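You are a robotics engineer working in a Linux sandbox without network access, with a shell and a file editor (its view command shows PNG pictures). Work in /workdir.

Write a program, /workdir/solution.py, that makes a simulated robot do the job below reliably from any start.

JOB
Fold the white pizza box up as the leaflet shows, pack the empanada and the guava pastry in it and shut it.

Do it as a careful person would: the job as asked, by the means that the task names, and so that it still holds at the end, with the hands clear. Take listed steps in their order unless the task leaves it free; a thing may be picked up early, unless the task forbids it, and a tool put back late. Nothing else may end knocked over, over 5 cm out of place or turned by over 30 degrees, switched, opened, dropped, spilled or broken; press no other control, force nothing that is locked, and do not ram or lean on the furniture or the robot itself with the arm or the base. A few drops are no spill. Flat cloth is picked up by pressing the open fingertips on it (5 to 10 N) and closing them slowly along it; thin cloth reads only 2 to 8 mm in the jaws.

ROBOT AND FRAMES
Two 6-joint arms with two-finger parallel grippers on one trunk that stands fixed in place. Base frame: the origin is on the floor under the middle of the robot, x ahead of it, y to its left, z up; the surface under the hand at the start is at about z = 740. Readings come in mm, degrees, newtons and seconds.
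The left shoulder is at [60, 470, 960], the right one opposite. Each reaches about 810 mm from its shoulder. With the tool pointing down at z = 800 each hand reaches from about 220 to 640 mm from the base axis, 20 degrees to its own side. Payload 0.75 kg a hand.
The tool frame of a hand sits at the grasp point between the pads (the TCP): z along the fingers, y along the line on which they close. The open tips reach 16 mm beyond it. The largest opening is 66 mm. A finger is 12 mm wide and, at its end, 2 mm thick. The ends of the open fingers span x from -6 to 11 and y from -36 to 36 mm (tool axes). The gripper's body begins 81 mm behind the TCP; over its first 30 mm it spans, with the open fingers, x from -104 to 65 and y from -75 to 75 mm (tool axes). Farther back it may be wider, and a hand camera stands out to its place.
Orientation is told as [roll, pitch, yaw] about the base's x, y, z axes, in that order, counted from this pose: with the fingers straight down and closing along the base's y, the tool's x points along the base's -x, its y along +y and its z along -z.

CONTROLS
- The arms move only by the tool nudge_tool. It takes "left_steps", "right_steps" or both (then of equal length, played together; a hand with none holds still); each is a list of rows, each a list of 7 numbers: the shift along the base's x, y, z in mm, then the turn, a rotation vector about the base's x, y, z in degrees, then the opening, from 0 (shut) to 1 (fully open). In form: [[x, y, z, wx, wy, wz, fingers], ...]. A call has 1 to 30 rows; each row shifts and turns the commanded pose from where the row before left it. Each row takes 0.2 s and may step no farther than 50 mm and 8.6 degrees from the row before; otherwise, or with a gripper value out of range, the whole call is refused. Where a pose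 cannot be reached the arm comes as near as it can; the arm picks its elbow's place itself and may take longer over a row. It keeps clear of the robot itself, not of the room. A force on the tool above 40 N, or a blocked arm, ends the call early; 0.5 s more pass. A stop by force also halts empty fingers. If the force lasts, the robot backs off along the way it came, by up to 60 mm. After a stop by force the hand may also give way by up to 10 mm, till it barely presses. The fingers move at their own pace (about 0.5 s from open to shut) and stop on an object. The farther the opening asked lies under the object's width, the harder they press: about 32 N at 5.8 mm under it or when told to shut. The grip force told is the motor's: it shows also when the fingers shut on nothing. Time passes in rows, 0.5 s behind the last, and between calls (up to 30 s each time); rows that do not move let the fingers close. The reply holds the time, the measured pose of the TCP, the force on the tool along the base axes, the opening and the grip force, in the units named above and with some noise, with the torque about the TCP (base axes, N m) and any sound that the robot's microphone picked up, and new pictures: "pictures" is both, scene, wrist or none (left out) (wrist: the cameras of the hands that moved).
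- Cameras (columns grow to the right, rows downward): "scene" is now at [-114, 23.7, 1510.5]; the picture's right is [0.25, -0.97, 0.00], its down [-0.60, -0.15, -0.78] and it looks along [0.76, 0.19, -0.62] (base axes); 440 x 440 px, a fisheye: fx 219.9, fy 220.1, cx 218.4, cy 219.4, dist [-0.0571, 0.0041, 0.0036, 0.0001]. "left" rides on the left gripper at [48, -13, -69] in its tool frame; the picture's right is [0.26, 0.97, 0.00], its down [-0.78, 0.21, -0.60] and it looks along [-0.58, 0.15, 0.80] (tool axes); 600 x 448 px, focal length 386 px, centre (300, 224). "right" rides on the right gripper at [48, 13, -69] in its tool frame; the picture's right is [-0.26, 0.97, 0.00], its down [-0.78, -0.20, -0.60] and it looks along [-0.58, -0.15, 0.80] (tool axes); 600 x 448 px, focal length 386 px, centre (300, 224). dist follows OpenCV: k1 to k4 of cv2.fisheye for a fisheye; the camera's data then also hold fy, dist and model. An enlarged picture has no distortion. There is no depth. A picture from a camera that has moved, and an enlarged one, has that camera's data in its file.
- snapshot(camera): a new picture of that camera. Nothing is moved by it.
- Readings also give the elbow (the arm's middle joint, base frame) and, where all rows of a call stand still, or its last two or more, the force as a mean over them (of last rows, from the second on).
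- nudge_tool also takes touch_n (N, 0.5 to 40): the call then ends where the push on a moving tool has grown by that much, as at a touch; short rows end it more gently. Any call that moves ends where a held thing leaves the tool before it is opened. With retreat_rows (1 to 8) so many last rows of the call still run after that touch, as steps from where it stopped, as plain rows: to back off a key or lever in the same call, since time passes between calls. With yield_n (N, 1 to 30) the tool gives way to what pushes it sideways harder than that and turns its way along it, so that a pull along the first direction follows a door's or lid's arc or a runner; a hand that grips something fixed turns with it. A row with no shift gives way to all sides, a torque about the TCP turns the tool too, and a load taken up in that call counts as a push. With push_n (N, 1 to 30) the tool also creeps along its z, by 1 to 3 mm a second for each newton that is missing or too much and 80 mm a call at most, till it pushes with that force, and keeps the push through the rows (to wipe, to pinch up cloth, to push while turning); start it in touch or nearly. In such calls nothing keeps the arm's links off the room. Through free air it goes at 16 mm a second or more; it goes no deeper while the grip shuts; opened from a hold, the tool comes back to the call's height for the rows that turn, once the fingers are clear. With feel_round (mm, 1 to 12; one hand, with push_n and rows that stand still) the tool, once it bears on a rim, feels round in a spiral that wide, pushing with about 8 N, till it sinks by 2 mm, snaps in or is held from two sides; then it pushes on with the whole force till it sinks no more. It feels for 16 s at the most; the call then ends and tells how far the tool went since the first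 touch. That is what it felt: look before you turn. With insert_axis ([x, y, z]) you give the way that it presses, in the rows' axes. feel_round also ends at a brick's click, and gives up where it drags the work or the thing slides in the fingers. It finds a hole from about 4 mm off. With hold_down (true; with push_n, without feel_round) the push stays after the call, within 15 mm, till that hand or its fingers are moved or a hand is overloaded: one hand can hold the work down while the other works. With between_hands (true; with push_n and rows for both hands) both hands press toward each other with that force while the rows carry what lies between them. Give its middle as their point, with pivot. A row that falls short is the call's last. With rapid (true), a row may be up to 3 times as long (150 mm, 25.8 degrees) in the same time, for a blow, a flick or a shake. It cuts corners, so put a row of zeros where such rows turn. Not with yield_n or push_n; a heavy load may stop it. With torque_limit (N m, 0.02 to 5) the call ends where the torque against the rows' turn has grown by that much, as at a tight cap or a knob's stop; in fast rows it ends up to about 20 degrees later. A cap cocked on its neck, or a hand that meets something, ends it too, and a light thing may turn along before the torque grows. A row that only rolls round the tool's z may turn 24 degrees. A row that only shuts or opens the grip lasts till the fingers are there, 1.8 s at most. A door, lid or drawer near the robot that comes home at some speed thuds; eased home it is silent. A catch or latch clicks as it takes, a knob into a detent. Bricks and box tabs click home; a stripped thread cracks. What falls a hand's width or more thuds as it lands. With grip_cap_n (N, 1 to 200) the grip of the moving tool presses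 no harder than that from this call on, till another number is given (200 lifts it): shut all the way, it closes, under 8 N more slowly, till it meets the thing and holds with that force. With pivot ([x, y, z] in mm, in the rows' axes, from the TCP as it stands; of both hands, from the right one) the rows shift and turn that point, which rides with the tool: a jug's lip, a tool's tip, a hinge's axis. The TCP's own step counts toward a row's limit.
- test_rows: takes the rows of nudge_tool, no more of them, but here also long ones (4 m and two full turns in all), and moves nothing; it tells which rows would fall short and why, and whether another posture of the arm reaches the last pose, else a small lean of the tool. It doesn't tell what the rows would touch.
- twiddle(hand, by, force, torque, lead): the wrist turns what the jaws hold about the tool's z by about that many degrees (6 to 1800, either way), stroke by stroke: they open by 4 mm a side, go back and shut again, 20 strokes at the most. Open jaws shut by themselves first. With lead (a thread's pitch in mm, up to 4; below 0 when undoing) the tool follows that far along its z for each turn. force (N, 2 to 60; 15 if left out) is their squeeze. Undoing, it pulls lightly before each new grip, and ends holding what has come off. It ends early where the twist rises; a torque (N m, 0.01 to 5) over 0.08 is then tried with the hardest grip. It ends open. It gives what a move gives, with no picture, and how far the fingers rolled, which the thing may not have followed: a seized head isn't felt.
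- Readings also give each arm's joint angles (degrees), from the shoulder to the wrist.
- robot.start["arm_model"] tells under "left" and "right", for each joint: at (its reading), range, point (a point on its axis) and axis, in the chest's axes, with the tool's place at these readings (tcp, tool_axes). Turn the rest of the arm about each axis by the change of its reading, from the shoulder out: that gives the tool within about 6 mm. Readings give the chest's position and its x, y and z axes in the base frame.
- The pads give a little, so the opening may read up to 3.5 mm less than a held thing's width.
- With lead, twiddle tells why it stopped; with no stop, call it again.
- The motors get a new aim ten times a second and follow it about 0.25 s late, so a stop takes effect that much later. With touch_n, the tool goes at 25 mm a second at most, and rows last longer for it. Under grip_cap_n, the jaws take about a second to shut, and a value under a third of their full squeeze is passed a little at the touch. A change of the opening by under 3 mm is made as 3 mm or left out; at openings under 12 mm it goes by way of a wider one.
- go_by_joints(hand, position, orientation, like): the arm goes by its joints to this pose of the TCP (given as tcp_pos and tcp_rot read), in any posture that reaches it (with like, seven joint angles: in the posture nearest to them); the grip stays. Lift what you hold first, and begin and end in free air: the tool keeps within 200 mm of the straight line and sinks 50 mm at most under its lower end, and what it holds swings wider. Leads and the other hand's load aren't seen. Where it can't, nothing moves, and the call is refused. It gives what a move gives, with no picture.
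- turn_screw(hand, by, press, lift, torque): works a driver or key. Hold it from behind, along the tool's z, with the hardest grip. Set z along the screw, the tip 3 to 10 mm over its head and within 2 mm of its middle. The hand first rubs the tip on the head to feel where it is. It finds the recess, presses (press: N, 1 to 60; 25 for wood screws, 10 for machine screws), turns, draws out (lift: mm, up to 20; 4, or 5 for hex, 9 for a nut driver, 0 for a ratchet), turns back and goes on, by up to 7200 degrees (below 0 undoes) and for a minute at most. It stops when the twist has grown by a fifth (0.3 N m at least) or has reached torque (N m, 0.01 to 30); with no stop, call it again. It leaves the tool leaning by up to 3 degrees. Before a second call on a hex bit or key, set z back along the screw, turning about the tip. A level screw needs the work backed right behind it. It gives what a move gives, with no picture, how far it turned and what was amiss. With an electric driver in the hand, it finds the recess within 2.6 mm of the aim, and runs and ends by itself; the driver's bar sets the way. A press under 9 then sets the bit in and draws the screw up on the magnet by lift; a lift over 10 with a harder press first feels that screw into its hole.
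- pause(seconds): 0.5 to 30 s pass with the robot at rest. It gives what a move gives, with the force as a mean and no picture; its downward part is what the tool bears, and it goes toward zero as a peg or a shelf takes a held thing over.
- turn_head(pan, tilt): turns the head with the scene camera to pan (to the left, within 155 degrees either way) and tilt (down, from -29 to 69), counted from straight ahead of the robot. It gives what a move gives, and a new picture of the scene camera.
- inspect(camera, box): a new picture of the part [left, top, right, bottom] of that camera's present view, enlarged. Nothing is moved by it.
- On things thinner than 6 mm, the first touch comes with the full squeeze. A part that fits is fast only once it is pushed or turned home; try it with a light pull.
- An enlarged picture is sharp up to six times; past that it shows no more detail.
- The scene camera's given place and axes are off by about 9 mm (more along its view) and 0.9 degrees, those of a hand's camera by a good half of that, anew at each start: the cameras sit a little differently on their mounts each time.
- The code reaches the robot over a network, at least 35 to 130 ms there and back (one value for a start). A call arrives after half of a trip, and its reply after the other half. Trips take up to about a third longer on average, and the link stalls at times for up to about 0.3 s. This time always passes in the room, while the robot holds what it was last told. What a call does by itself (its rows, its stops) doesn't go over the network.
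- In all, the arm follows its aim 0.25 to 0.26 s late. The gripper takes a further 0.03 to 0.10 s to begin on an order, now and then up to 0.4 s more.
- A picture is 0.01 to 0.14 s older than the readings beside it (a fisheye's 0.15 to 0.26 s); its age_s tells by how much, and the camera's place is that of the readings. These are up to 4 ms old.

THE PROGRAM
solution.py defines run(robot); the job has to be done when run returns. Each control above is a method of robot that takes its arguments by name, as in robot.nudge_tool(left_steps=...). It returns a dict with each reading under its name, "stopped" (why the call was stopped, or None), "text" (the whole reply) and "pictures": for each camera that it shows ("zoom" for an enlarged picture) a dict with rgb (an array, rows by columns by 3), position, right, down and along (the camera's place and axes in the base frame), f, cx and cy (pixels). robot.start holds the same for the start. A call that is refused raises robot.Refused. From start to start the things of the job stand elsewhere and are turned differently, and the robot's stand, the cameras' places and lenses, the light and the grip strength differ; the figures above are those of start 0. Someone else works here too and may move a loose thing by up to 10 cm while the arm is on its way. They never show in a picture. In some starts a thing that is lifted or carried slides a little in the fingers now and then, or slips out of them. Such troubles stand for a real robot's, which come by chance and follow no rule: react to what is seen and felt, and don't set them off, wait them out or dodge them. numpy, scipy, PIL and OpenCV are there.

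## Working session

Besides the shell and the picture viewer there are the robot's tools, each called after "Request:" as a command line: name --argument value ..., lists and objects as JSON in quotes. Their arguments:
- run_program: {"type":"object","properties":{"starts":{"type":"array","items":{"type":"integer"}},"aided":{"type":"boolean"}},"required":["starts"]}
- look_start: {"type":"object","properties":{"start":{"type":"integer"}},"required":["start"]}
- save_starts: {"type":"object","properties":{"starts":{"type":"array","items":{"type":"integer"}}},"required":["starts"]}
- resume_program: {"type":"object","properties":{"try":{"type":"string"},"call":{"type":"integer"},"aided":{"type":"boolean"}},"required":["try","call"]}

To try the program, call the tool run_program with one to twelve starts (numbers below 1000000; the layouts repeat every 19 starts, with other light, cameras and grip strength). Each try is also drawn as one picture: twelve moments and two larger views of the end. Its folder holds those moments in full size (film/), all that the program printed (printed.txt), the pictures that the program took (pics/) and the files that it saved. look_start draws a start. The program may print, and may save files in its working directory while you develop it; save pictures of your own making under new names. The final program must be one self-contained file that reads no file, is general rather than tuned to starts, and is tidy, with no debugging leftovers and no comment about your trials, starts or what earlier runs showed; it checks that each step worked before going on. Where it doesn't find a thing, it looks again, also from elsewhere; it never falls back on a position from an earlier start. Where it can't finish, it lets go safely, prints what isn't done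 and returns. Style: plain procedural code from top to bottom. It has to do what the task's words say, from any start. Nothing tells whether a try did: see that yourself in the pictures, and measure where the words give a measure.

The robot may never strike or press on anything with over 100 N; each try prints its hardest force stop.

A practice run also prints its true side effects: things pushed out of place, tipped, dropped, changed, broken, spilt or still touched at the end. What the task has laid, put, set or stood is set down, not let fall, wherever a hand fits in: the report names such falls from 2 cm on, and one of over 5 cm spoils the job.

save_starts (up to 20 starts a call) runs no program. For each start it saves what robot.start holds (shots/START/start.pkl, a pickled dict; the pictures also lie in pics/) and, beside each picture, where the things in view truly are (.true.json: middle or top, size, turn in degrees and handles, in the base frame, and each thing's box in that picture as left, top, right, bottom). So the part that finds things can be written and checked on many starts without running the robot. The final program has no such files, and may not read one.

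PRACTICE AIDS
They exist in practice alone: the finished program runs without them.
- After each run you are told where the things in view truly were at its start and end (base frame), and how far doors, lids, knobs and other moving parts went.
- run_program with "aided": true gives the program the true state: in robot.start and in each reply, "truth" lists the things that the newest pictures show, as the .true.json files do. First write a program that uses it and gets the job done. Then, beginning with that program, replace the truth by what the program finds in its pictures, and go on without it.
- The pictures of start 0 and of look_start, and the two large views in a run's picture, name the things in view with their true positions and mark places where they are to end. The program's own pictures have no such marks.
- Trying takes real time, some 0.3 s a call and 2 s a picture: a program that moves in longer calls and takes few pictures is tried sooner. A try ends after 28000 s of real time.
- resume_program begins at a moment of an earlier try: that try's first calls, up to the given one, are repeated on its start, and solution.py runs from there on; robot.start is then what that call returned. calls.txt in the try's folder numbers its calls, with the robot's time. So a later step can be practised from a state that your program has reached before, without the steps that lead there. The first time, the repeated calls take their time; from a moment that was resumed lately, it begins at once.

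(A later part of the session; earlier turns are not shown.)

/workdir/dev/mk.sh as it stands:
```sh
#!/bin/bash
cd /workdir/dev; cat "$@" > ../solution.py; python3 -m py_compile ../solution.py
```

```bash
cd /workdir/src; ls -la; wc -l *.py; cat mk.sh; cat a_base.py
```

```text
total 100
drwxr-xr-x 2 agent agent  4096 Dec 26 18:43 .
drwxr-xr-x 9 agent agent  4096 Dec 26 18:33 ..
-rw-r--r-- 1 agent agent 10785 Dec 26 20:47 a_base.py
-rw-r--r-- 1 agent agent  2813 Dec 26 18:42 b_food.py
-rw-r--r-- 1 agent agent  2184 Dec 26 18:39 b_model.py
-rw-r--r-- 1 agent agent 12291 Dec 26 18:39 c_cam.py
-rw-r--r-- 1 agent agent  6579 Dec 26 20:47 dry.py
-rw-r--r-- 1 agent agent 26285 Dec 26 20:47 e_job.py
-rw-r--r-- 1 agent agent   127 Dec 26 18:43 ed.py
-rwxr-xr-x 1 agent agent   294 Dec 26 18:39 mk.sh
-rw-r--r-- 1 agent agent  1465 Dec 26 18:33 t_food.py
-rw-r--r-- 1 agent agent  6871 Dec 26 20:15 z_dev.py
  185 a_base.py
   45 b_food.py
   25 b_model.py
  175 c_cam.py
   94 dry.py
  424 e_job.py
    2 ed.py
   23 t_food.py
   98 z_dev.py
 1071 total
#!/bin/bash
# usage: mk.sh 'python lines for run()' [truth]
cd /workdir/src; (cat a_base.py b_model.py c_cam.py b_food.py; [ -f d_track.py ] && cat d_track.py; cat e_job.py z_dev.py; echo "USE_TRUTH=${2:-True}"; echo "def run(robot): $1") > ../solution.py; python3 -m py_compile ../solution.py
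"""Folds a pizza box from its flat blank, packs an empanada and a guava pastry in it and shuts it.

Lengths are in mm, angles in degrees, forces in N. Places on the box are (u, v, z): from the middle of its
floor, u runs away from the robot, v toward the lid and z up from the table.
"""
from collections import namedtuple
from types import SimpleNamespace
import cv2
import numpy as np
from scipy.ndimage import map_coordinates
from scipy.optimize import least_squares
from scipy.spatial.transform import Rotation
'# What the program has learnt so far: the arms, the cameras, the place of the box and its folds.'
S=SimpleNamespace()
class Hitch(Exception):
    """A move was stopped, or something is not as the step needs it."""
'## Geometry and the arms'
TABLE=740.
CARD=2.9
SIDE={'left':-1.,'right':1.}
DOWN=np.diag([-1.,1,-1])
NONE=np.zeros(3)
JOINT_RANGE=np.array([[-174,-103,14,-174,-104,-174],[174,69.6,177,174,125.5,174]])
JOINT_STIFFNESS=np.array([170,210,450,75,190,17])*1e3
def turn(vector): return Rotation.from_rotvec(np.array(vector,float),degrees=True).as_matrix()
def turn_vector(matrix): return Rotation.from_matrix(matrix).as_rotvec(degrees=True)
def cos_sin(angle): return np.cos(np.radians(angle)),np.sin(np.radians(angle))
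def rx(angle):
    c,s=cos_sin(angle); return np.array([[1,0,0],[0,c,-s],[0,s,c]])
def ry(angle):
    c,s=cos_sin(angle); return np.array([[c,0,s],[0,1,0],[-s,0,c]])
def rz(angle):
    c,s=cos_sin(angle); return np.array([[c,-s,0],[s,c,0],[0,0,1]])
def bearing(x,y): return np.degrees(np.arctan2(y,x))
def shoulder(hand): return np.array([60,-470*SIDE[hand],960])
def chain(hand,q):
    """The points and axes of the six joints at the angles q, and the tool's place and axes."""
    s=SIDE[hand]; root=shoulder(hand)
    waist=rz(s*q[0]); upper=waist@ry(q[1]); elbow=root+upper@[60,0,300]
    fore=upper@ry(q[2]); wrist=elbow+300*fore[:,2]
    rolled=fore@rz(s*q[3]); tool=rolled@ry(q[4])@rz(s*q[5])
    axes=[s*waist[:,2],waist[:,1],waist[:,1],s*fore[:,2],rolled[:,1],s*tool[:,2]]
    return [root,root,elbow,wrist,wrist,wrist],axes,wrist+200*tool[:,2],tool
def forward(hand,q): return chain(hand,q)[2:]
def jacobian(hand,q):
    points,axes,p,_=chain(hand,q)
    return np.vstack([np.cross(axes,p-np.array(points)).T,np.transpose(axes)])
def inverse(hand,p,R):
    """The joint angles for a pose of the tool, elbow up."""
    s=SIDE[hand]; wrist=p-200*R[:,2]-shoulder(hand)
    span=min(np.linalg.norm(wrist),605.9); upper=np.hypot(60,300); crook=bearing(300,60)
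    q1=bearing(*wrist[:2])
    q2=bearing(wrist[2],np.hypot(*wrist[:2]))-np.degrees(np.arccos((upper**2+span**2-300**2)/(2*upper*span)))-crook
    q3=180+crook-np.degrees(np.arccos((upper**2+300**2-span**2)/(600*upper)))
    M=(rz(q1)@ry(q2+q3)).T@R
    return np.array([s*q1,q2,q3,s*bearing(M[0,2],M[1,2]),np.degrees(np.arccos(np.clip(M[2,2],-1,1))),s*bearing(-M[2,0],M[2,1])])
def reach(hand,p,R):
    """How far the wrist is from the shoulder; the arm is stretched out at 606."""
    return np.linalg.norm(p-200*R[:,2]-shoulder(hand))
def trail(hand,q,heading):
    """By how much each joint stays behind its command, from weight and from friction against its heading."""
    lever=jacobian(hand,q)[2]
    sag=lever*[0,.00165,.0012,.002,.002,0]-[0,.5,0,0,0,0]
    return sag+(abs(lever)*[0,.0011,0,0,0,0]+[.18,.63,.42,.25,.3,.22])*heading
'## Moving'
'# A pose of the TCP, the opening, the force to press with, and the point of the tool that goes straight there.'
Goal=namedtuple('Goal','p R grip push point')
def read_pose(reply,hand):
    angles=Rotation.from_euler('xyz',reply[hand+'_tcp_rot'],degrees=True)
    return np.array(reply[hand+'_tcp_pos'],float),angles.as_matrix()@DOWN
def call(name,**arguments):
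    """Uses a control of the robot and notes its readings."""
    try: reply=getattr(S.robot,name)(**arguments)
    except S.robot.Refused as refusal: raise Hitch(f'{name} was refused: {refusal}')
    if 'left_tcp_pos' in reply:
        S.reply=reply
        for hand,arm in S.arm.items(): arm.q=inverse(hand,*read_pose(reply,hand))
    return reply
def wait(seconds): call('pause',seconds=seconds)
def true_pose(hand): return forward(hand,S.arm[hand].q+S.arm[hand].offset)
def free(p,R,grip=1.): return Goal(np.array(p,float),R,grip,NONE,NONE)
def stay(hand):
    """Makes the pose that the arm has now its goal."""
    arm=S.arm[hand]; p,R=true_pose(hand)
    arm.goal=arm.goal._replace(p=p,R=R,push=NONE)
def begin(robot):
    S.robot,S.reply,S.arm=robot,robot.start,{}
    S.head=np.zeros(6); S.fold=dict.fromkeys(PANELS,0.); S.packed={}; S.found_x=0
    for hand in SIDE:
        pose=read_pose(robot.start,hand)
        S.arm[hand]=SimpleNamespace(q=inverse(hand,*pose),offset=np.zeros(6),mount=np.zeros(6),heading=np.zeros(6),command=pose,goal=free(*pose))
def jump(hand,p,R):
    """Goes by the joints through free air; after it the commanded pose is known exactly."""
    arm=S.arm[hand]; q=inverse(hand,np.array(p,float),R)-arm.offset; command=forward(hand,q)
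    angles=Rotation.from_matrix(command[1]@DOWN).as_euler('xyz',degrees=True)
    call('go_by_joints',hand=hand,position=command[0].tolist(),orientation=angles.tolist(),like=np.insert(q,2,0).tolist())
    arm.command,arm.goal=command,free(p,R,arm.goal.grip)
def in_steps(ways,step,swing,least):
    """Cuts the hands' ways into equally many goals, at most `step` mm and `swing` degrees apart."""
    fine={hand:[S.arm[hand].goal] for hand in ways}
    for i in range(max(map(len,ways.values()))):
        legs={hand:(fine[hand][-1],way[min(i,len(way)-1)]) for hand,way in ways.items()}
        lengths=[max(np.linalg.norm(b.p-a.p+(b.R-a.R)@b.point)/step,np.linalg.norm(turn_vector(b.R@a.R.T))/swing) for a,b in legs.values()]
        count=max(least,int(np.ceil(max(lengths)-1e-6)))
        for hand,(a,b) in legs.items():
            for f in np.arange(1,count+1)/count:
                R=turn(f*turn_vector(b.R@a.R.T))@a.R
                p=(a.p+a.R@b.point)*(1-f)+(b.p+b.R@b.point)*f-R@b.point
                fine[hand].append(b._replace(p=p,R=R,push=a.push*(1-f)+b.push*f))
    return {hand:goals[1:] for hand,goals in fine.items()}
def rows_for(hand,goals):
    """The rows that take a soft arm through the goals: they lead it by its offsets, its trail and its load."""
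    arm=S.arm[hand]; rows=[]
    def strained(goal): return inverse(hand,goal.p+.2*goal.push,goal.R)
    before=strained(arm.goal) if arm.goal.push.any() else arm.q+arm.offset
    for goal in goals:
        q=inverse(hand,goal.p,goal.R); pressing=goal.push.any()
        load=np.degrees(jacobian(hand,q).T@np.r_[goal.push,np.cross(goal.R@goal.point,goal.push)]/JOINT_STIFFNESS)
        if pressing and np.linalg.norm(goal.p-arm.goal.p)<.01: arm.heading=np.clip(load/.3,-1,1)
        else: arm.heading=np.clip(arm.heading*(1 if pressing else .6)+(strained(goal)-before)/.12,-1,1)
        before,arm.goal=strained(goal),goal
        p,R=forward(hand,np.clip(q+load-arm.offset+trail(hand,before,arm.heading),*JOINT_RANGE))
        shift,twist=p-arm.command[0],turn_vector(R@arm.command[1].T)
        share=1/max(1,np.linalg.norm(shift)/49.5,np.linalg.norm(twist)/8.5)
        rows.append([*(shift*share).tolist(),*(twist*share).tolist(),float(goal.grip)])
        arm.command=(arm.command[0]+shift*share,turn(twist*share)@arm.command[1])
    return rows
def go(left=None,right=None,step=25,swing=6,least=1,rest=0,loose=False,**options):
    """Moves one hand or both to a goal, or through a list of goals, and then rests for some rows.

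    With `loose` the jaws only push the card about, so that it is no hitch when they lose it.
    """
    ways={hand:way if isinstance(way,list) else [way] for hand,way in(('left',left),('right',right)) if way}
    rows={hand:rows_for(hand,goals) for hand,goals in in_steps(ways,step,swing,least).items()}
    for steps in rows.values(): steps+=[[0,0,0,0,0,0,steps[-1][6]]]*rest
    for i in range(0,max(map(len,rows.values())),30):
        reply=call('nudge_tool',**{hand+'_steps':steps[i:i+30] for hand,steps in rows.items()},**options)
        if reply['stopped'] or 'now the measured' in reply['text'] or 'out of reach' in reply['text']:
            ends={hand:arm.goal for hand,arm in S.arm.items()}
            for hand,arm in S.arm.items():
                stay(hand)
                if 'now the measured' in reply['text']: arm.command=forward(hand,arm.q+trail(hand,arm.q,0))
            if loose and 'left the tool' in str(reply['stopped']): return go(step=8,least=2,rest=rest,loose=True,**ends,**options)
            raise Hitch(reply['stopped'] or 'a pose was out of reach')
    return reply
def lag(hand):
    """By how much the tool is short of its goal."""
    goal=S.arm[hand].goal; p,R=true_pose(hand)
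    return goal.p-p+(goal.R-R)@goal.point
def creep(hand,goals):
    """Takes a hand through goals one by one, making up for what it stays behind each."""
    lead=NONE; most=np.array([4,5,10])
    for goal in goals:
        go(step=7,loose=True,**{hand:goal._replace(p=goal.p+lead)})
        lead=np.clip(.3*lead+.7*lag(hand),-most,most)
def hurry(**ways):
    """A move through free air."""
    return go(step=40,swing=7.8,**ways)
'## Goals on the box'
def set_box(place):
    """Notes where the box is: x, y and yaw."""
    S.box=np.array(place,float); S.axes=rz(S.box[2])
def placed(place,points): return np.asarray(points,float)@rz(place[2]).T+[place[0],place[1],TABLE]
def on_box(*point): return placed(S.box,point)
def upright(lean,toward,roll):
    """Tool axes: turned by `roll` about the vertical, then the fingers leant toward a bearing."""
    return turn(rz(toward)@[0,-lean,0])@rz(roll)@DOWN
def aim(lean,toward,roll=0): return S.axes@upright(lean,toward,roll)
def tilted(u,v): return aim(np.hypot(u,v),bearing(u,v))
def at(point,R,grip=0,finger=0,push=NONE,depth=0):
    """The goal that has a fingertip (-1 or 1; 0 is between them), or what lies `depth` behind it, at a point."""
    tip=np.array([3.4,finger*33*grip,16.-depth])
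    return Goal(on_box(*point)-R@tip,R,grip,S.axes@push,tip)
def tip(hand):
    """Where on the box the fingertip of the last goal has got to."""
    p,R=true_pose(hand); return S.axes.T@(p+R@S.arm[hand].goal.point-on_box(0,0,0))
def raised(hand,height):
    """The hand's goal, lifted until both fingertips are at least so high over the table."""
    goal=S.arm[hand].goal; low=min((goal.p+goal.R@[3.4,k*33*goal.grip,16])[2] for k in(-1,1))
    return goal._replace(p=goal.p+[0,0,max(0,TABLE+height-low)],push=NONE)
def aside(hand,height=75):
    """The way up to a height and out of the head camera's view."""
    up=raised(hand,height); wrist=np.array([340,440,TABLE+max(390,height+216)] if hand=='left' else [330,-370,1110])
    R=up.R if hand=='left' else DOWN
    return [up,up._replace(p=wrist+200*R[:,2],R=R)]
```

```bash
cd /workdir/src; cat b_model.py c_cam.py z_dev.py
```

```text
'## The blank and how it folds'
def mirrored(half): return half+[(-u,v) for u,v in half[::-1]]
OUTLINE=mirrored([(61,334.5),(72.5,296),(77.5,295.5),(77.5,288),(116.5,273),(116.5,183),(110,170),(101,156.5),(91,146),(85,141.5),(77.5,140),(77.5,134),(81,134),(81,84),(84.5,84),(84.5,138),(117,138),(127.3,118),(127.3,83.5),(129,83.5),(129,-83),(127.3,-83),(127,-123),(116.5,-142),(84.5,-142),(84.5,-83),(82,-83),(82,-134.5),(78.5,-134.5),(75.5,-186),(61.5,-186),(60,-189),(29,-189),(27.5,-186)])
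SLOTS=[[(26.5,-77),(26.5,-81.5),(63,-81.5),(63,-77)],[(-63,-77),(-63,-81.5),(-26.5,-81.5),(-26.5,-77)]]
'# For each panel: what it hangs on, a point of that crease, the way from the crease to its edge, and its corners.'
PANELS={'floor':(None,None,None,mirrored([(81.5,86.3),(81.5,-86.3)])),
 'front':('floor',(0,-86.3),(0,-1),mirrored([(82,-86.3),(82,-134.5)])),
 'ridge':('front',(0,-134.5),(0,-1),mirrored([(78.5,-134.5),(78.5,-141)])),
 'inner':('ridge',(0,-141),(0,-1),mirrored([(78.5,-141),(75.5,-186)])),
 'back':('floor',(0,86.3),(0,1),mirrored([(81,86.3),(81,134)])),
 'lid':('back',(0,134),(0,1),mirrored([(77.5,134),(77.5,296)])),
 'flap':('lid',(0,296),(0,1),mirrored([(72.5,296),(61,334.5)]))}
NEAR,FAR=-1,1
for side in(NEAR,FAR):
    for part,parent,crease,out,corners in(('wall','floor',(81.5,0),(1,0),[(81.5,83.5),(129,83.5),(129,-83.5),(81.5,-83.5)]),
      ('back ear',('wall',side),(0,83.5),(0,1),[(84.5,83.5),(84.5,138),(117,138),(127.3,118),(127.3,83.5)]),
      ('front ear',('wall',side),(0,-83.5),(0,-1),[(84.5,-83.5),(84.5,-142),(116.5,-142),(127,-123),(127.3,-83.5)]),
      ('wing','lid',(77.5,0),(1,0),[(77.5,140),(85,141.5),(91,146),(101,156.5),(110,170),(116.5,183),(116.5,273),(77.5,288)])):
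        PANELS[part,side]=(parent,*(np.multiply(points,[side,1]) for points in(crease,out,corners)))
def panel_pose(name,folds):
    """The turn and the shift that take a panel from the flat blank to where the folds put it."""
    parent,crease,out,_=PANELS[name]
    if parent is None: return np.eye(3),NONE
    A,shift=panel_pose(parent,folds); pivot=np.array([*crease,CARD/2]); R=turn(np.array([out[1],-out[0],0])*folds[name])
    return A@R,A@(pivot-R@pivot)+shift
'## Cameras'
def project(camera,points):
    """The pixels at which a camera sees points."""
    ray=np.asarray(points,float)-camera['position']; x,y,z=(ray@camera[axis] for axis in('right','down','along'))
    if camera.get('model')=='fisheye':
        radius=np.hypot(x,y)+1e-9; angle=np.arctan2(radius,z)
        scale=angle*np.polyval([*camera['dist'][::-1],1],angle**2)/radius
        return np.stack([camera['cx']+camera['f']*scale*x,camera['cy']+camera['fy']*scale*y],-1)
    z=np.maximum(z,1.)
    return np.stack([camera['cx']+camera['f']*x/z,camera['cy']+camera['f']*y/z],-1)
def shifted(camera,shift,R):
    """The camera after a shift and a turn about its own place."""
    return dict(camera,position=camera['position']+shift,**{axis:R@camera[axis] for axis in('right','down','along')})
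def corrected(camera,error): return shifted(camera,error[:3],turn(error[3:]))
def carried(camera,old,new):
    """The camera after the frame that it rides on went from one pose to another."""
    R=new[1]@old[1].T
    return shifted(camera,new[0]+R@(camera['position']-old[0])-camera['position'],R)
def prepared(camera):
    """Adds the picture's blue part, in which white card stands out, and a mask of the black robot."""
    blue=cv2.GaussianBlur(camera['rgb'][...,2].astype(np.float32),(0,0),.8); value=camera['rgb'].max(2)
    dark=cv2.morphologyEx((value<.36*np.percentile(value,92)).astype(np.uint8),cv2.MORPH_OPEN,np.ones((11,11)))
    return dict(camera,white=blue*200/np.percentile(blue,92),dark=cv2.dilate(dark,np.ones((7,7))))
def turn_head(pan,tilt): S.scene=dict(call('turn_head',pan=pan,tilt=tilt)['pictures']['scene'],rgb=None)
def head_picture(points):
    """An enlarged picture of the head camera that takes in these points."""
    pixels=project(corrected(S.scene,S.head),points); middle=(pixels.min(0)+pixels.max(0))/2
    half=np.maximum(np.ptp(pixels,axis=0)/2,36)
    frame=np.clip(np.r_[middle-half,middle+half],0,439).astype(int).tolist()
    return prepared(call('inspect',camera='scene',box=frame)['pictures']['zoom'])
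def hand_picture(hand,reply):
    """A hand camera's picture, with the camera given in the tool's frame, and the joint angles."""
    pose=read_pose(reply,hand)
    return prepared(dict(carried(reply['pictures'][hand],pose,(NONE,np.eye(3))),hand=hand,q=inverse(hand,*pose)))
def true_camera(picture,offset=None,mount=None):
    """Where the camera truly was; without an offset and a mount, by the calibration."""
    if 'hand' not in picture: return corrected(picture,S.head if mount is None else mount)
    hand=picture['hand']
    if mount is None: offset,mount=S.arm[hand].offset,S.arm[hand].mount
    return carried(corrected(picture,mount),(NONE,np.eye(3)),forward(hand,picture['q']+offset))
def around(place,u,v):
    """The corners of a patch of the table round a place, from u[0] to u[1] and from v[0] to v[1]."""
    return placed(place,[(a,b,0) for a in u for b in v])
'## Finding the flat blank'
def rim(corners):
    """Points along the edges of a polygon, with the normals that point to the card."""
    points,normals=[],[]
    for a,b in zip(np.array(corners),np.roll(corners,-1,0)):
        length=np.linalg.norm(b-a)
        for s in np.arange(2.5,length-2,4) if length>8 else []:
            points.append([*(a+(b-a)*s/length),CARD]); normals.append([(b-a)[1]/length,(a-b)[0]/length,0])
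    return np.array(points),np.array(normals)
RIM,RIM_NORMALS=map(np.vstack,zip(*map(rim,[OUTLINE]+SLOTS)))
SLITS=(abs(abs(RIM[:,0])-83)<3)&(abs(RIM[:,1])<139)|(abs(RIM[:,0])<65)&(abs(RIM[:,1]+79)<5)
def match_blank(camera,centre,span,yaws):
    """The place within `span` of the centre at which the blank's outline lies best on a picture."""
    cell=3.; count=int((span+350)/cell); margin=int(350/cell)
    xs,ys=(c+np.arange(-count,count+1)*cell for c in centre[:2])
    grid=np.stack(np.broadcast_arrays(xs[:,None],ys,TABLE+CARD),-1); pixels=project(camera,grid).astype(np.float32)
    white,dark=(cv2.remap(camera[k],pixels,None,cv2.INTER_LINEAR) for k in('white','dark'))
    seen=(pixels>2).all(-1)&(pixels<np.array(camera['white'].shape[::-1])-3).all(-1)&((grid-camera['position'])@camera['along']>20)
    seen=cv2.erode((seen&(dark==0)).astype(np.uint8),np.ones((5,5)))
    slope=np.stack(np.gradient(cv2.GaussianBlur(white,(0,0),1.)),-1)*seen[...,None]; size=np.linalg.norm(slope,axis=-1,keepdims=True)
    slope=cv2.GaussianBlur((slope*size/(size**2+25)).astype(np.float32),(0,0),1.5)
    matches=[]
    for yaw in yaws:
        pattern=np.zeros((2*margin+1,2*margin+1,2),np.float32); cells=np.round((RIM[~SLITS]@rz(yaw).T)[:,:2]/cell).astype(int)+margin
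        np.add.at(pattern,tuple(cells.T),(RIM_NORMALS[~SLITS]@rz(yaw).T)[:,:2])
        score=cv2.matchTemplate(slope,pattern,cv2.TM_CCORR); i,j=np.unravel_index(score.argmax(),score.shape)
        matches.append((score[i,j],xs[i+margin],ys[j+margin],yaw))
    return np.array(max(matches)[1:])
def find_edges(camera,points,normals,tangents,width,least=10):
    """For points on edges that are brighter toward their normals: the nearest such edges in the picture."""
    pixels=project(camera,points); along=project(camera,points+tangents)-pixels
    across=np.c_[along[:,1],-along[:,0]]/(np.linalg.norm(along,axis=1)[:,None]+1e-9)
    across*=np.where(((project(camera,points+normals)-pixels)*across).sum(1)<0,-1,1)[:,None]
    steps=np.arange(-width-1,width+1.1,.5); lines=(pixels[:,None]+across[:,None]*steps[:,None]).transpose(2,0,1)[::-1]
    value=map_coordinates(camera['white'],lines,order=1,cval=np.nan)
    hidden=np.isnan(value)|(map_coordinates(camera['dark'],lines,order=0,cval=1)>0)
    rise=np.where(hidden[:,4:]|hidden[:,:-4],0,value[:,4:]-value[:,:-4]); steps=steps[2:-2]
    best=np.clip((rise*np.exp(-.5*(steps/width)**2)).argmax(1),1,len(steps)-2)
    before,peak,after=(rise[np.arange(len(rise)),best+k] for k in(-1,0,1))
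    shift=steps[best]+np.clip(.25*(before-after)/np.minimum(before-2*peak+after,-1e-6),-.5,.5)
    seen=~hidden[:,len(steps)//2+2]&((points-camera['position'])@camera['along']>30)
    return pixels+across*shift[:,None],across,seen&(peak>least),seen
def misfit(camera,points,pixels,across): return ((project(camera,points)-pixels)*across).sum(1)
def trace_blank(camera,wide):
    """Lays the outline on a picture; gives the edge points that agree with it, and their share of those in view."""
    points=placed(S.box,RIM); normals=RIM_NORMALS@S.axes.T; error=np.zeros(6)
    if wide:
        found=match_blank(camera,S.box,75,S.box[2]+np.arange(-12,12.1,2))
        camera=carried(camera,(placed(found,NONE),rz(found[2])),(on_box(0,0,0),S.axes))
    for width in(24,16,10,6,4,3):
        pixels,across,ok,seen=find_edges(corrected(camera,error),points,normals,np.cross(normals,[0,0,1]),width); ok&=~SLITS|(width<7)
        error=least_squares(lambda e:np.r_[misfit(corrected(camera,e),points[ok],pixels[ok],across[ok]),e[:3]/20,e[3:]/4],error,loss='cauchy',f_scale=max(.7,width/6),max_nfev=15).x
    ok&=abs(misfit(corrected(camera,error),points,pixels,across))<1.5
    return (RIM[ok],pixels[ok],across[ok]),ok.sum()/max(seen.sum(),150)
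def find_blank():
    """Looks over the table for the flat blank, from several head positions if need be."""
    for pan,tilt in(HEAD,(-10,48),(35,48)):
        turn_head(pan,tilt)
        picture=head_picture(around((380,70,0),(-260,330),(-370,480)))
        set_box(match_blank(true_camera(picture),(380,90),260,np.arange(-75,76,3)))
        picture['edges'],share=trace_blank(true_camera(picture),False)
        if share>.6: return picture
    raise Hitch('the blank is not to be seen')
'## Calibration: the arms and the cameras are set right by looking at the flat blank'
HEAD=(10,55)
def finger_edges():
    """Points on the outlines of the open fingertips, in the tool's frame, with their normals and tangents."""
    rows=[]
    for s in(-1,1):
        a,b=np.array([-1.53,33*s,16]),np.array([8.29,33*s,16])
        for start,along,normal in((a,b-a,[0,0,1]),(a,np.array([-10.5,2.8*s,-30]),[-1,0,0]),(b+[0,2*s,0],np.array([4.5,9.4*s,-22]),[.3,s,.5])):
            rows+=[(start+f*along,normal,along/np.linalg.norm(along)) for f in np.linspace(.15,.9,12)]
    return np.array(rows,float).transpose(1,0,2)
FINGERS=finger_edges()
def fit_mount(pictures):
    """How a hand's camera sits on its mount, from the open fingers, which stand still in all its pictures."""
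    grey=cv2.GaussianBlur(np.mean([p['rgb'].mean(2) for p in pictures],0).astype(np.float32),(0,0),.8)
    camera=dict(pictures[0],white=np.sqrt(grey/np.percentile(grey,90))*200,dark=0*grey); points=FINGERS[0]; fits=[]
    for depth in(0,-8,8):
        mount=np.array([0,0,depth,0,0,0.])
        for width in(60,45,30,18,10,5,3):
            pixels,across,ok,_=find_edges(corrected(camera,mount),*FINGERS,width,8)
            mount=least_squares(lambda m:np.r_[misfit(corrected(camera,m),points[ok],pixels[ok],across[ok]),m[:3]/8,m[3:]/.6*(1+width/4)],mount,loss='soft_l1',f_scale=max(.5,width/10)).x
        fits.append(((ok&(abs(misfit(corrected(camera,mount),points,pixels,across))<1)).mean(),mount))
        if fits[-1][0]>.9: break
    return max(fits,key=lambda fit:fit[0])
def adjust(pictures,mounts):
    """Finds the joint offsets, the camera errors and the blank's place that explain all traced outlines at once."""
    tips=FINGERS[0][[0,11,36,47]]; usual=np.array([40,22,95,5,62,-20.])
    def unpack(x): return x[:3],x[3:9],dict(zip(SIDE,x[9:].reshape(2,2,6)))
    def tips_seen(camera,mount): return (tips-camera['position']-mount[:3])@turn(mount[3:])
    def residuals(x):
        box,head,arms=unpack(x); out=[head[:3]/7,head[3:]/.7]
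        for picture in pictures:
            camera=true_camera(picture,*arms[picture['hand']]) if 'hand' in picture else true_camera(picture,mount=head)
            points,pixels,across=picture['edges']; out.append(.3*misfit(camera,placed(box,points),pixels,across))
        for hand,(offset,mount) in arms.items():
            camera,by_fingers=mounts[hand]
            out+=[offset/[2,1.5,2,4,3,4],mount[3:]/.35,jacobian(hand,usual)[:3]@np.radians(offset)/4,(tips_seen(camera,mount)-tips_seen(camera,by_fingers)).ravel()/.25]
        return np.concatenate(out)
    fit=least_squares(residuals,np.concatenate([S.box,S.head]+[np.r_[arm.offset,arm.mount] for arm in S.arm.values()]),max_nfev=12)
    box,S.head,arms=unpack(fit.x); set_box(box)
    for hand,arm in S.arm.items():
        read=inverse(hand,*arm.goal[:2])-arm.offset
        arm.offset,arm.mount=arms[hand]; arm.goal=free(*forward(hand,read+arm.offset))
    return np.sqrt(np.mean(fit.fun**2))/.3
def view_pose(hand,point,R,distance):
    """The goal from which a hand's camera looks at a point, drawn in to where the arm reaches."""
    s=SIDE[hand]; p=point-R@(np.array([-.58,-.15*s,.8])*distance+[48,13*s,-69])
    while reach(hand,p,R)>555: p=p+5*rz(bearing(*(shoulder(hand)-p)[:2]))[:,0]
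    return free(p,R)
def calibrate():
    """Shows the blank to each hand's camera from three sides and fits the robot's errors to that."""
    hurry(**{hand:aside(hand) for hand in SIDE})
    traced=[find_blank()]; taken={hand:[] for hand in SIDE}; mounts={}
    for lean,toward,roll,distance,v in((5,90,75,330,70),(12,150,35,270,60),(15,20,110,280,90)):
        reply=hurry(pictures='wrist',rest=1,**{hand:view_pose(hand,on_box(0,50-s*v,0),upright(lean,toward*s,roll*s),distance) for hand,s in SIDE.items()})
        for hand,arm in S.arm.items():
            picture=hand_picture(hand,reply); taken[hand].append(picture)
            agreed,arm.mount=fit_mount(taken[hand]); mounts[hand]=picture,arm.mount
            for wide in(False,True) if any(p.get('hand')==hand for p in traced) else (True,False):
                picture['edges'],share=trace_blank(true_camera(picture),wide)
                if share>.7:
                    traced.append(picture); break
            note(hand,agreed,share,len(picture['edges'][0]))
        error=adjust(traced,mounts)
    note('rms',error,S.box,S.head,*[(a.offset,a.mount) for a in S.arm.values()])
    before=S.box
    hurry(**{hand:aside(hand) for hand in SIDE}); find_blank()
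    moved=np.linalg.norm(S.box-before); note('moved',moved)
    if moved<6: set_box(before)
    return moved<6 and error<1.3 and all(sum(p.get('hand')==hand for p in traced)>=2 for hand in SIDE)
import pickle,sys,glob,time,traceback,os
np.set_printoptions(precision=1,suppress=True,linewidth=220,legacy='1.25')
DRY=None; SNAP=None
def note(*a):
    with open('log.txt','a') as f: f.write(' '.join('%.2f'%x if isinstance(x,(float,np.floating)) else str(x) for x in a).replace('array','')+'\n')
print=lambda *a:note('PRINT',*a)
SHORT={('wall',-1):('LS','left side'),('wall',1):('RS','right side'),('back ear',-1):('LBE','left back ear'),('back ear',1):('RBE','right back ear'),('front ear',-1):('LFE','left front ear'),('front ear',1):('RFE','right front ear'),'back':('BW','back wall'),'front':('FW','front wall'),'ridge':('WT','wall top'),'inner':('IW','inner wall'),'lid':('LID','lid'),'flap':('FLAP','lid flap'),('wing',-1):('LW','left lid wing'),('wing',1):('RW','right lid wing')}
def things(r): return {x['name']:x for x in r.get('truth') or []}
def angles(r):
    T=things(r); b=T.get('white pizza box'); new={k:T['white pizza box '+n]['now'] for k,(_,n) in SHORT.items() if 'white pizza box '+n in T}
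    out=[f"{SHORT[k][0]}={v:.0f}" for k,v in new.items() if abs(v-S.shown.get(k,0))>1.5]
    S.shown.update({k:v for k,v in new.items() if abs(v-S.shown.get(k,0))>1.5}); S.true.update(new)
    for k,n in(('box','white pizza box'),('emp','empanada'),('pas','guava pastry')):
        if n in T:
            v=(*map(int,T[n]['centre']),int(T[n]['yaw']),T[n]['tilt']); S.true[k]=v
            if abs(np.subtract(v,S.shown.get(k,(0,)*5))).max()>1: out.append(f'{k}={v}'.replace(' ','')); S.shown[k]=v
    if out: note('     >',*out)
def true_place(T):
    P,Q=([[0,0]],[T['white pizza box']['centre'][:2]]) if 'white pizza box' in T else ([],[])
    for n,p in(('left side',(-81.5,0)),('right side',(81.5,0)),('front wall',(0,-86.3)),('back wall',(0,86.3))):
        if 'white pizza box '+n in T: P.append(p); Q.append(T['white pizza box '+n]['pivot'][:2])
    if len(P)<2: return None
    P,Q=np.array(P,float)@[1,1j],np.array(Q,float)@[1,1j]
    a=np.angle(((Q-Q.mean())*np.conj(P-P.mean())).sum()); c=Q.mean()-P.mean()*np.exp(1j*a)
    return np.array([c.real,c.imag,np.degrees(a)])
def save():
    pickle.dump({k:(v if k!='arm' else {h:dict(vars(a),goal=tuple(a.goal)) for h,a in v.items()}) for k,v in vars(S).items() if k not in('robot','reply','raw')},open(f'st_{S.n}.pkl','wb'))
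def restore(robot):
    S.robot=robot; S.reply=robot.start; q={h:inverse(h,*read_pose(robot.start,h)) for h in SIDE}; best=[]
    for f in glob.glob('/workdir/runs/0[7-9]*/st_*.pkl')+glob.glob('/workdir/runs/[1-9]*/st_*.pkl'):
        d=pickle.load(open(f,'rb')); best.append((round(sum(abs(d['arm'][h]['q']-q[h]).max() for h in SIDE),1),-os.path.getmtime(f),f))
    miss,_,f=min(best); note('resume',f,miss); assert miss<1
    for k,v in pickle.load(open(f,'rb')).items():
        setattr(S,k,{h:SimpleNamespace(**dict(a,goal=Goal(*a['goal']))) for h,a in v.items()} if k=='arm' else v)
_call,_go,_calibrate,_head_picture,_hand_picture=call,go,calibrate,head_picture,hand_picture
def call(name,**kw):
    S.n+=1; r=S.raw=_call(name,**kw)
    extra=[l for l in r.get('text','').split('\n') if l and not l.startswith(('stops so','left_','right_','t:','chest','head','left joints','right joints'))]
    if extra and name in('nudge_tool','go_by_joints','pause'): note('   text:',*[e[:230] for e in extra])
    if name!='nudge_tool': angles(r)
    return r
def caller():
    f=sys._getframe(2)
    while f.f_code.co_name in('hurry','go','step_back','head_picture'): f=f.f_back
    return f'{f.f_code.co_name[:12]}:{f.f_lineno-f.f_code.co_firstlineno}'
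def go(left=None,right=None,**kw):
    tag=caller(); S.tag=tag
    try: return _go(left,right,**kw)
    finally:
        for h,w in(('left',left),('right',right)):
            if w and hasattr(S,'box') and not DRY:
                g=S.arm[h].goal; t=tip(h); f=lambda x,k=0:','.join('%.*f'%(k,y) for y in x)
                if t[2]<260: note(S.n,tag,h[0],f(t),'e',f(t-S.axes.T@(g.p+g.R@g.point-on_box(0,0,0))),'F',f(S.axes.T@np.array(S.reply[h+'_wrist_force'])),'w%.0f/%.0f'%(S.reply[h+'_grip_width'],S.reply[h+'_finger_force']))
        if not DRY: angles(S.raw)
        if SNAP and tag.startswith(SNAP[0]):
            S.n+=1; p=_head_picture(around(S.box,*SNAP[1:])+[0,0,30]); S.n-=1; cv2.imwrite(f'snap_{S.n:03d}.png',p['rgb'][...,::-1])
def keep(kind,picture,**more):
    if not DRY: pickle.dump(dict({k:v for k,v in picture.items() if k not in('white','dark','rgb')},png=cv2.imencode('.png',picture['rgb'])[1],head=S.head,things=things(S.raw),bias=S.bias,box=getattr(S,'box',None),fold=dict(S.fold),true=dict(S.true),**more),open(f'{kind}_{S.n:03d}.pkl','wb'))
def head_picture(points):
    p=_head_picture(points); S.last=None; keep('zoom',p,tag=caller(),expected=getattr(S,'expected',None)); return p
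def hand_picture(hand,reply):
    p=_hand_picture(hand,reply); keep(hand,p,offset=S.arm[hand].offset,mount=S.arm[hand].mount); return p
def calibrate():
    ok=_calibrate(); t=true_place(things(S.raw))
    if t is not None: S.bias=S.box-t; note('bias',S.bias)
    return ok
_look=globals().get('look')
def look(expected={}):
    S.expected=expected
    if DRY: S.fold.update(expected); return
    if S.bias is None and S.stage==0: find_blank(); return
    if _look and not USE_TRUTH: _look(expected)
    else:
        S.fold.update(expected)
        head_picture(around(S.box,(-150,190),(-215,370)))
        t=true_place(things(S.raw))
        if t is not None: set_box(t+S.bias)
        S.fold.update({k:v for k,v in S.true.items() if k in S.fold})
    t=true_place(things(S.raw))
    if t is not None and not USE_TRUTH: note('   look',caller(),'err',S.box-S.bias-t,*[f'{SHORT[k][0]}={S.fold[k]:.0f}({S.true[k]:.0f})' for k in SHORT if k in S.true and abs(S.fold[k]-S.true[k])>4 and 'white pizza box '+SHORT[k][1] in things(S.raw)])
def dev_run(robot,first=0,last=99,tries=2,snap=None):
    global SNAP; SNAP=snap
    try:
        if robot.start['t']>1 or DRY and first: restore(robot); first=S.stage if first is None else first
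        else: first=first or 0; S.n=0; S.true={}; S.shown={}; S.bias=None; begin(robot)
        for S.stage,(what,step,*arguments) in list(enumerate(STEPS))[first:last+1]:
            save(); note('==',S.stage,what,'call',S.n,'t',S.reply.get('t'),'cpu',time.process_time(),time.strftime('%T'))
            for S.attempt in range(tries):
                try:
                    if S.attempt: note('RETRY',what)
                    if S.attempt and step is not get_ready: look()
                    if step(*arguments): break
                except Hitch as hitch: note('HITCH',what,S.tag,hitch); let_go()
            else: note('FAILED',what); return
        S.stage+=1; save(); note('== END call',S.n,'t',S.reply.get('t'),time.strftime('%T'))
    except Exception as e:
        note('CRASH',repr(e),[(f.name,f.lineno) for f in traceback.extract_tb(e.__traceback__)])
        if DRY: raise
```

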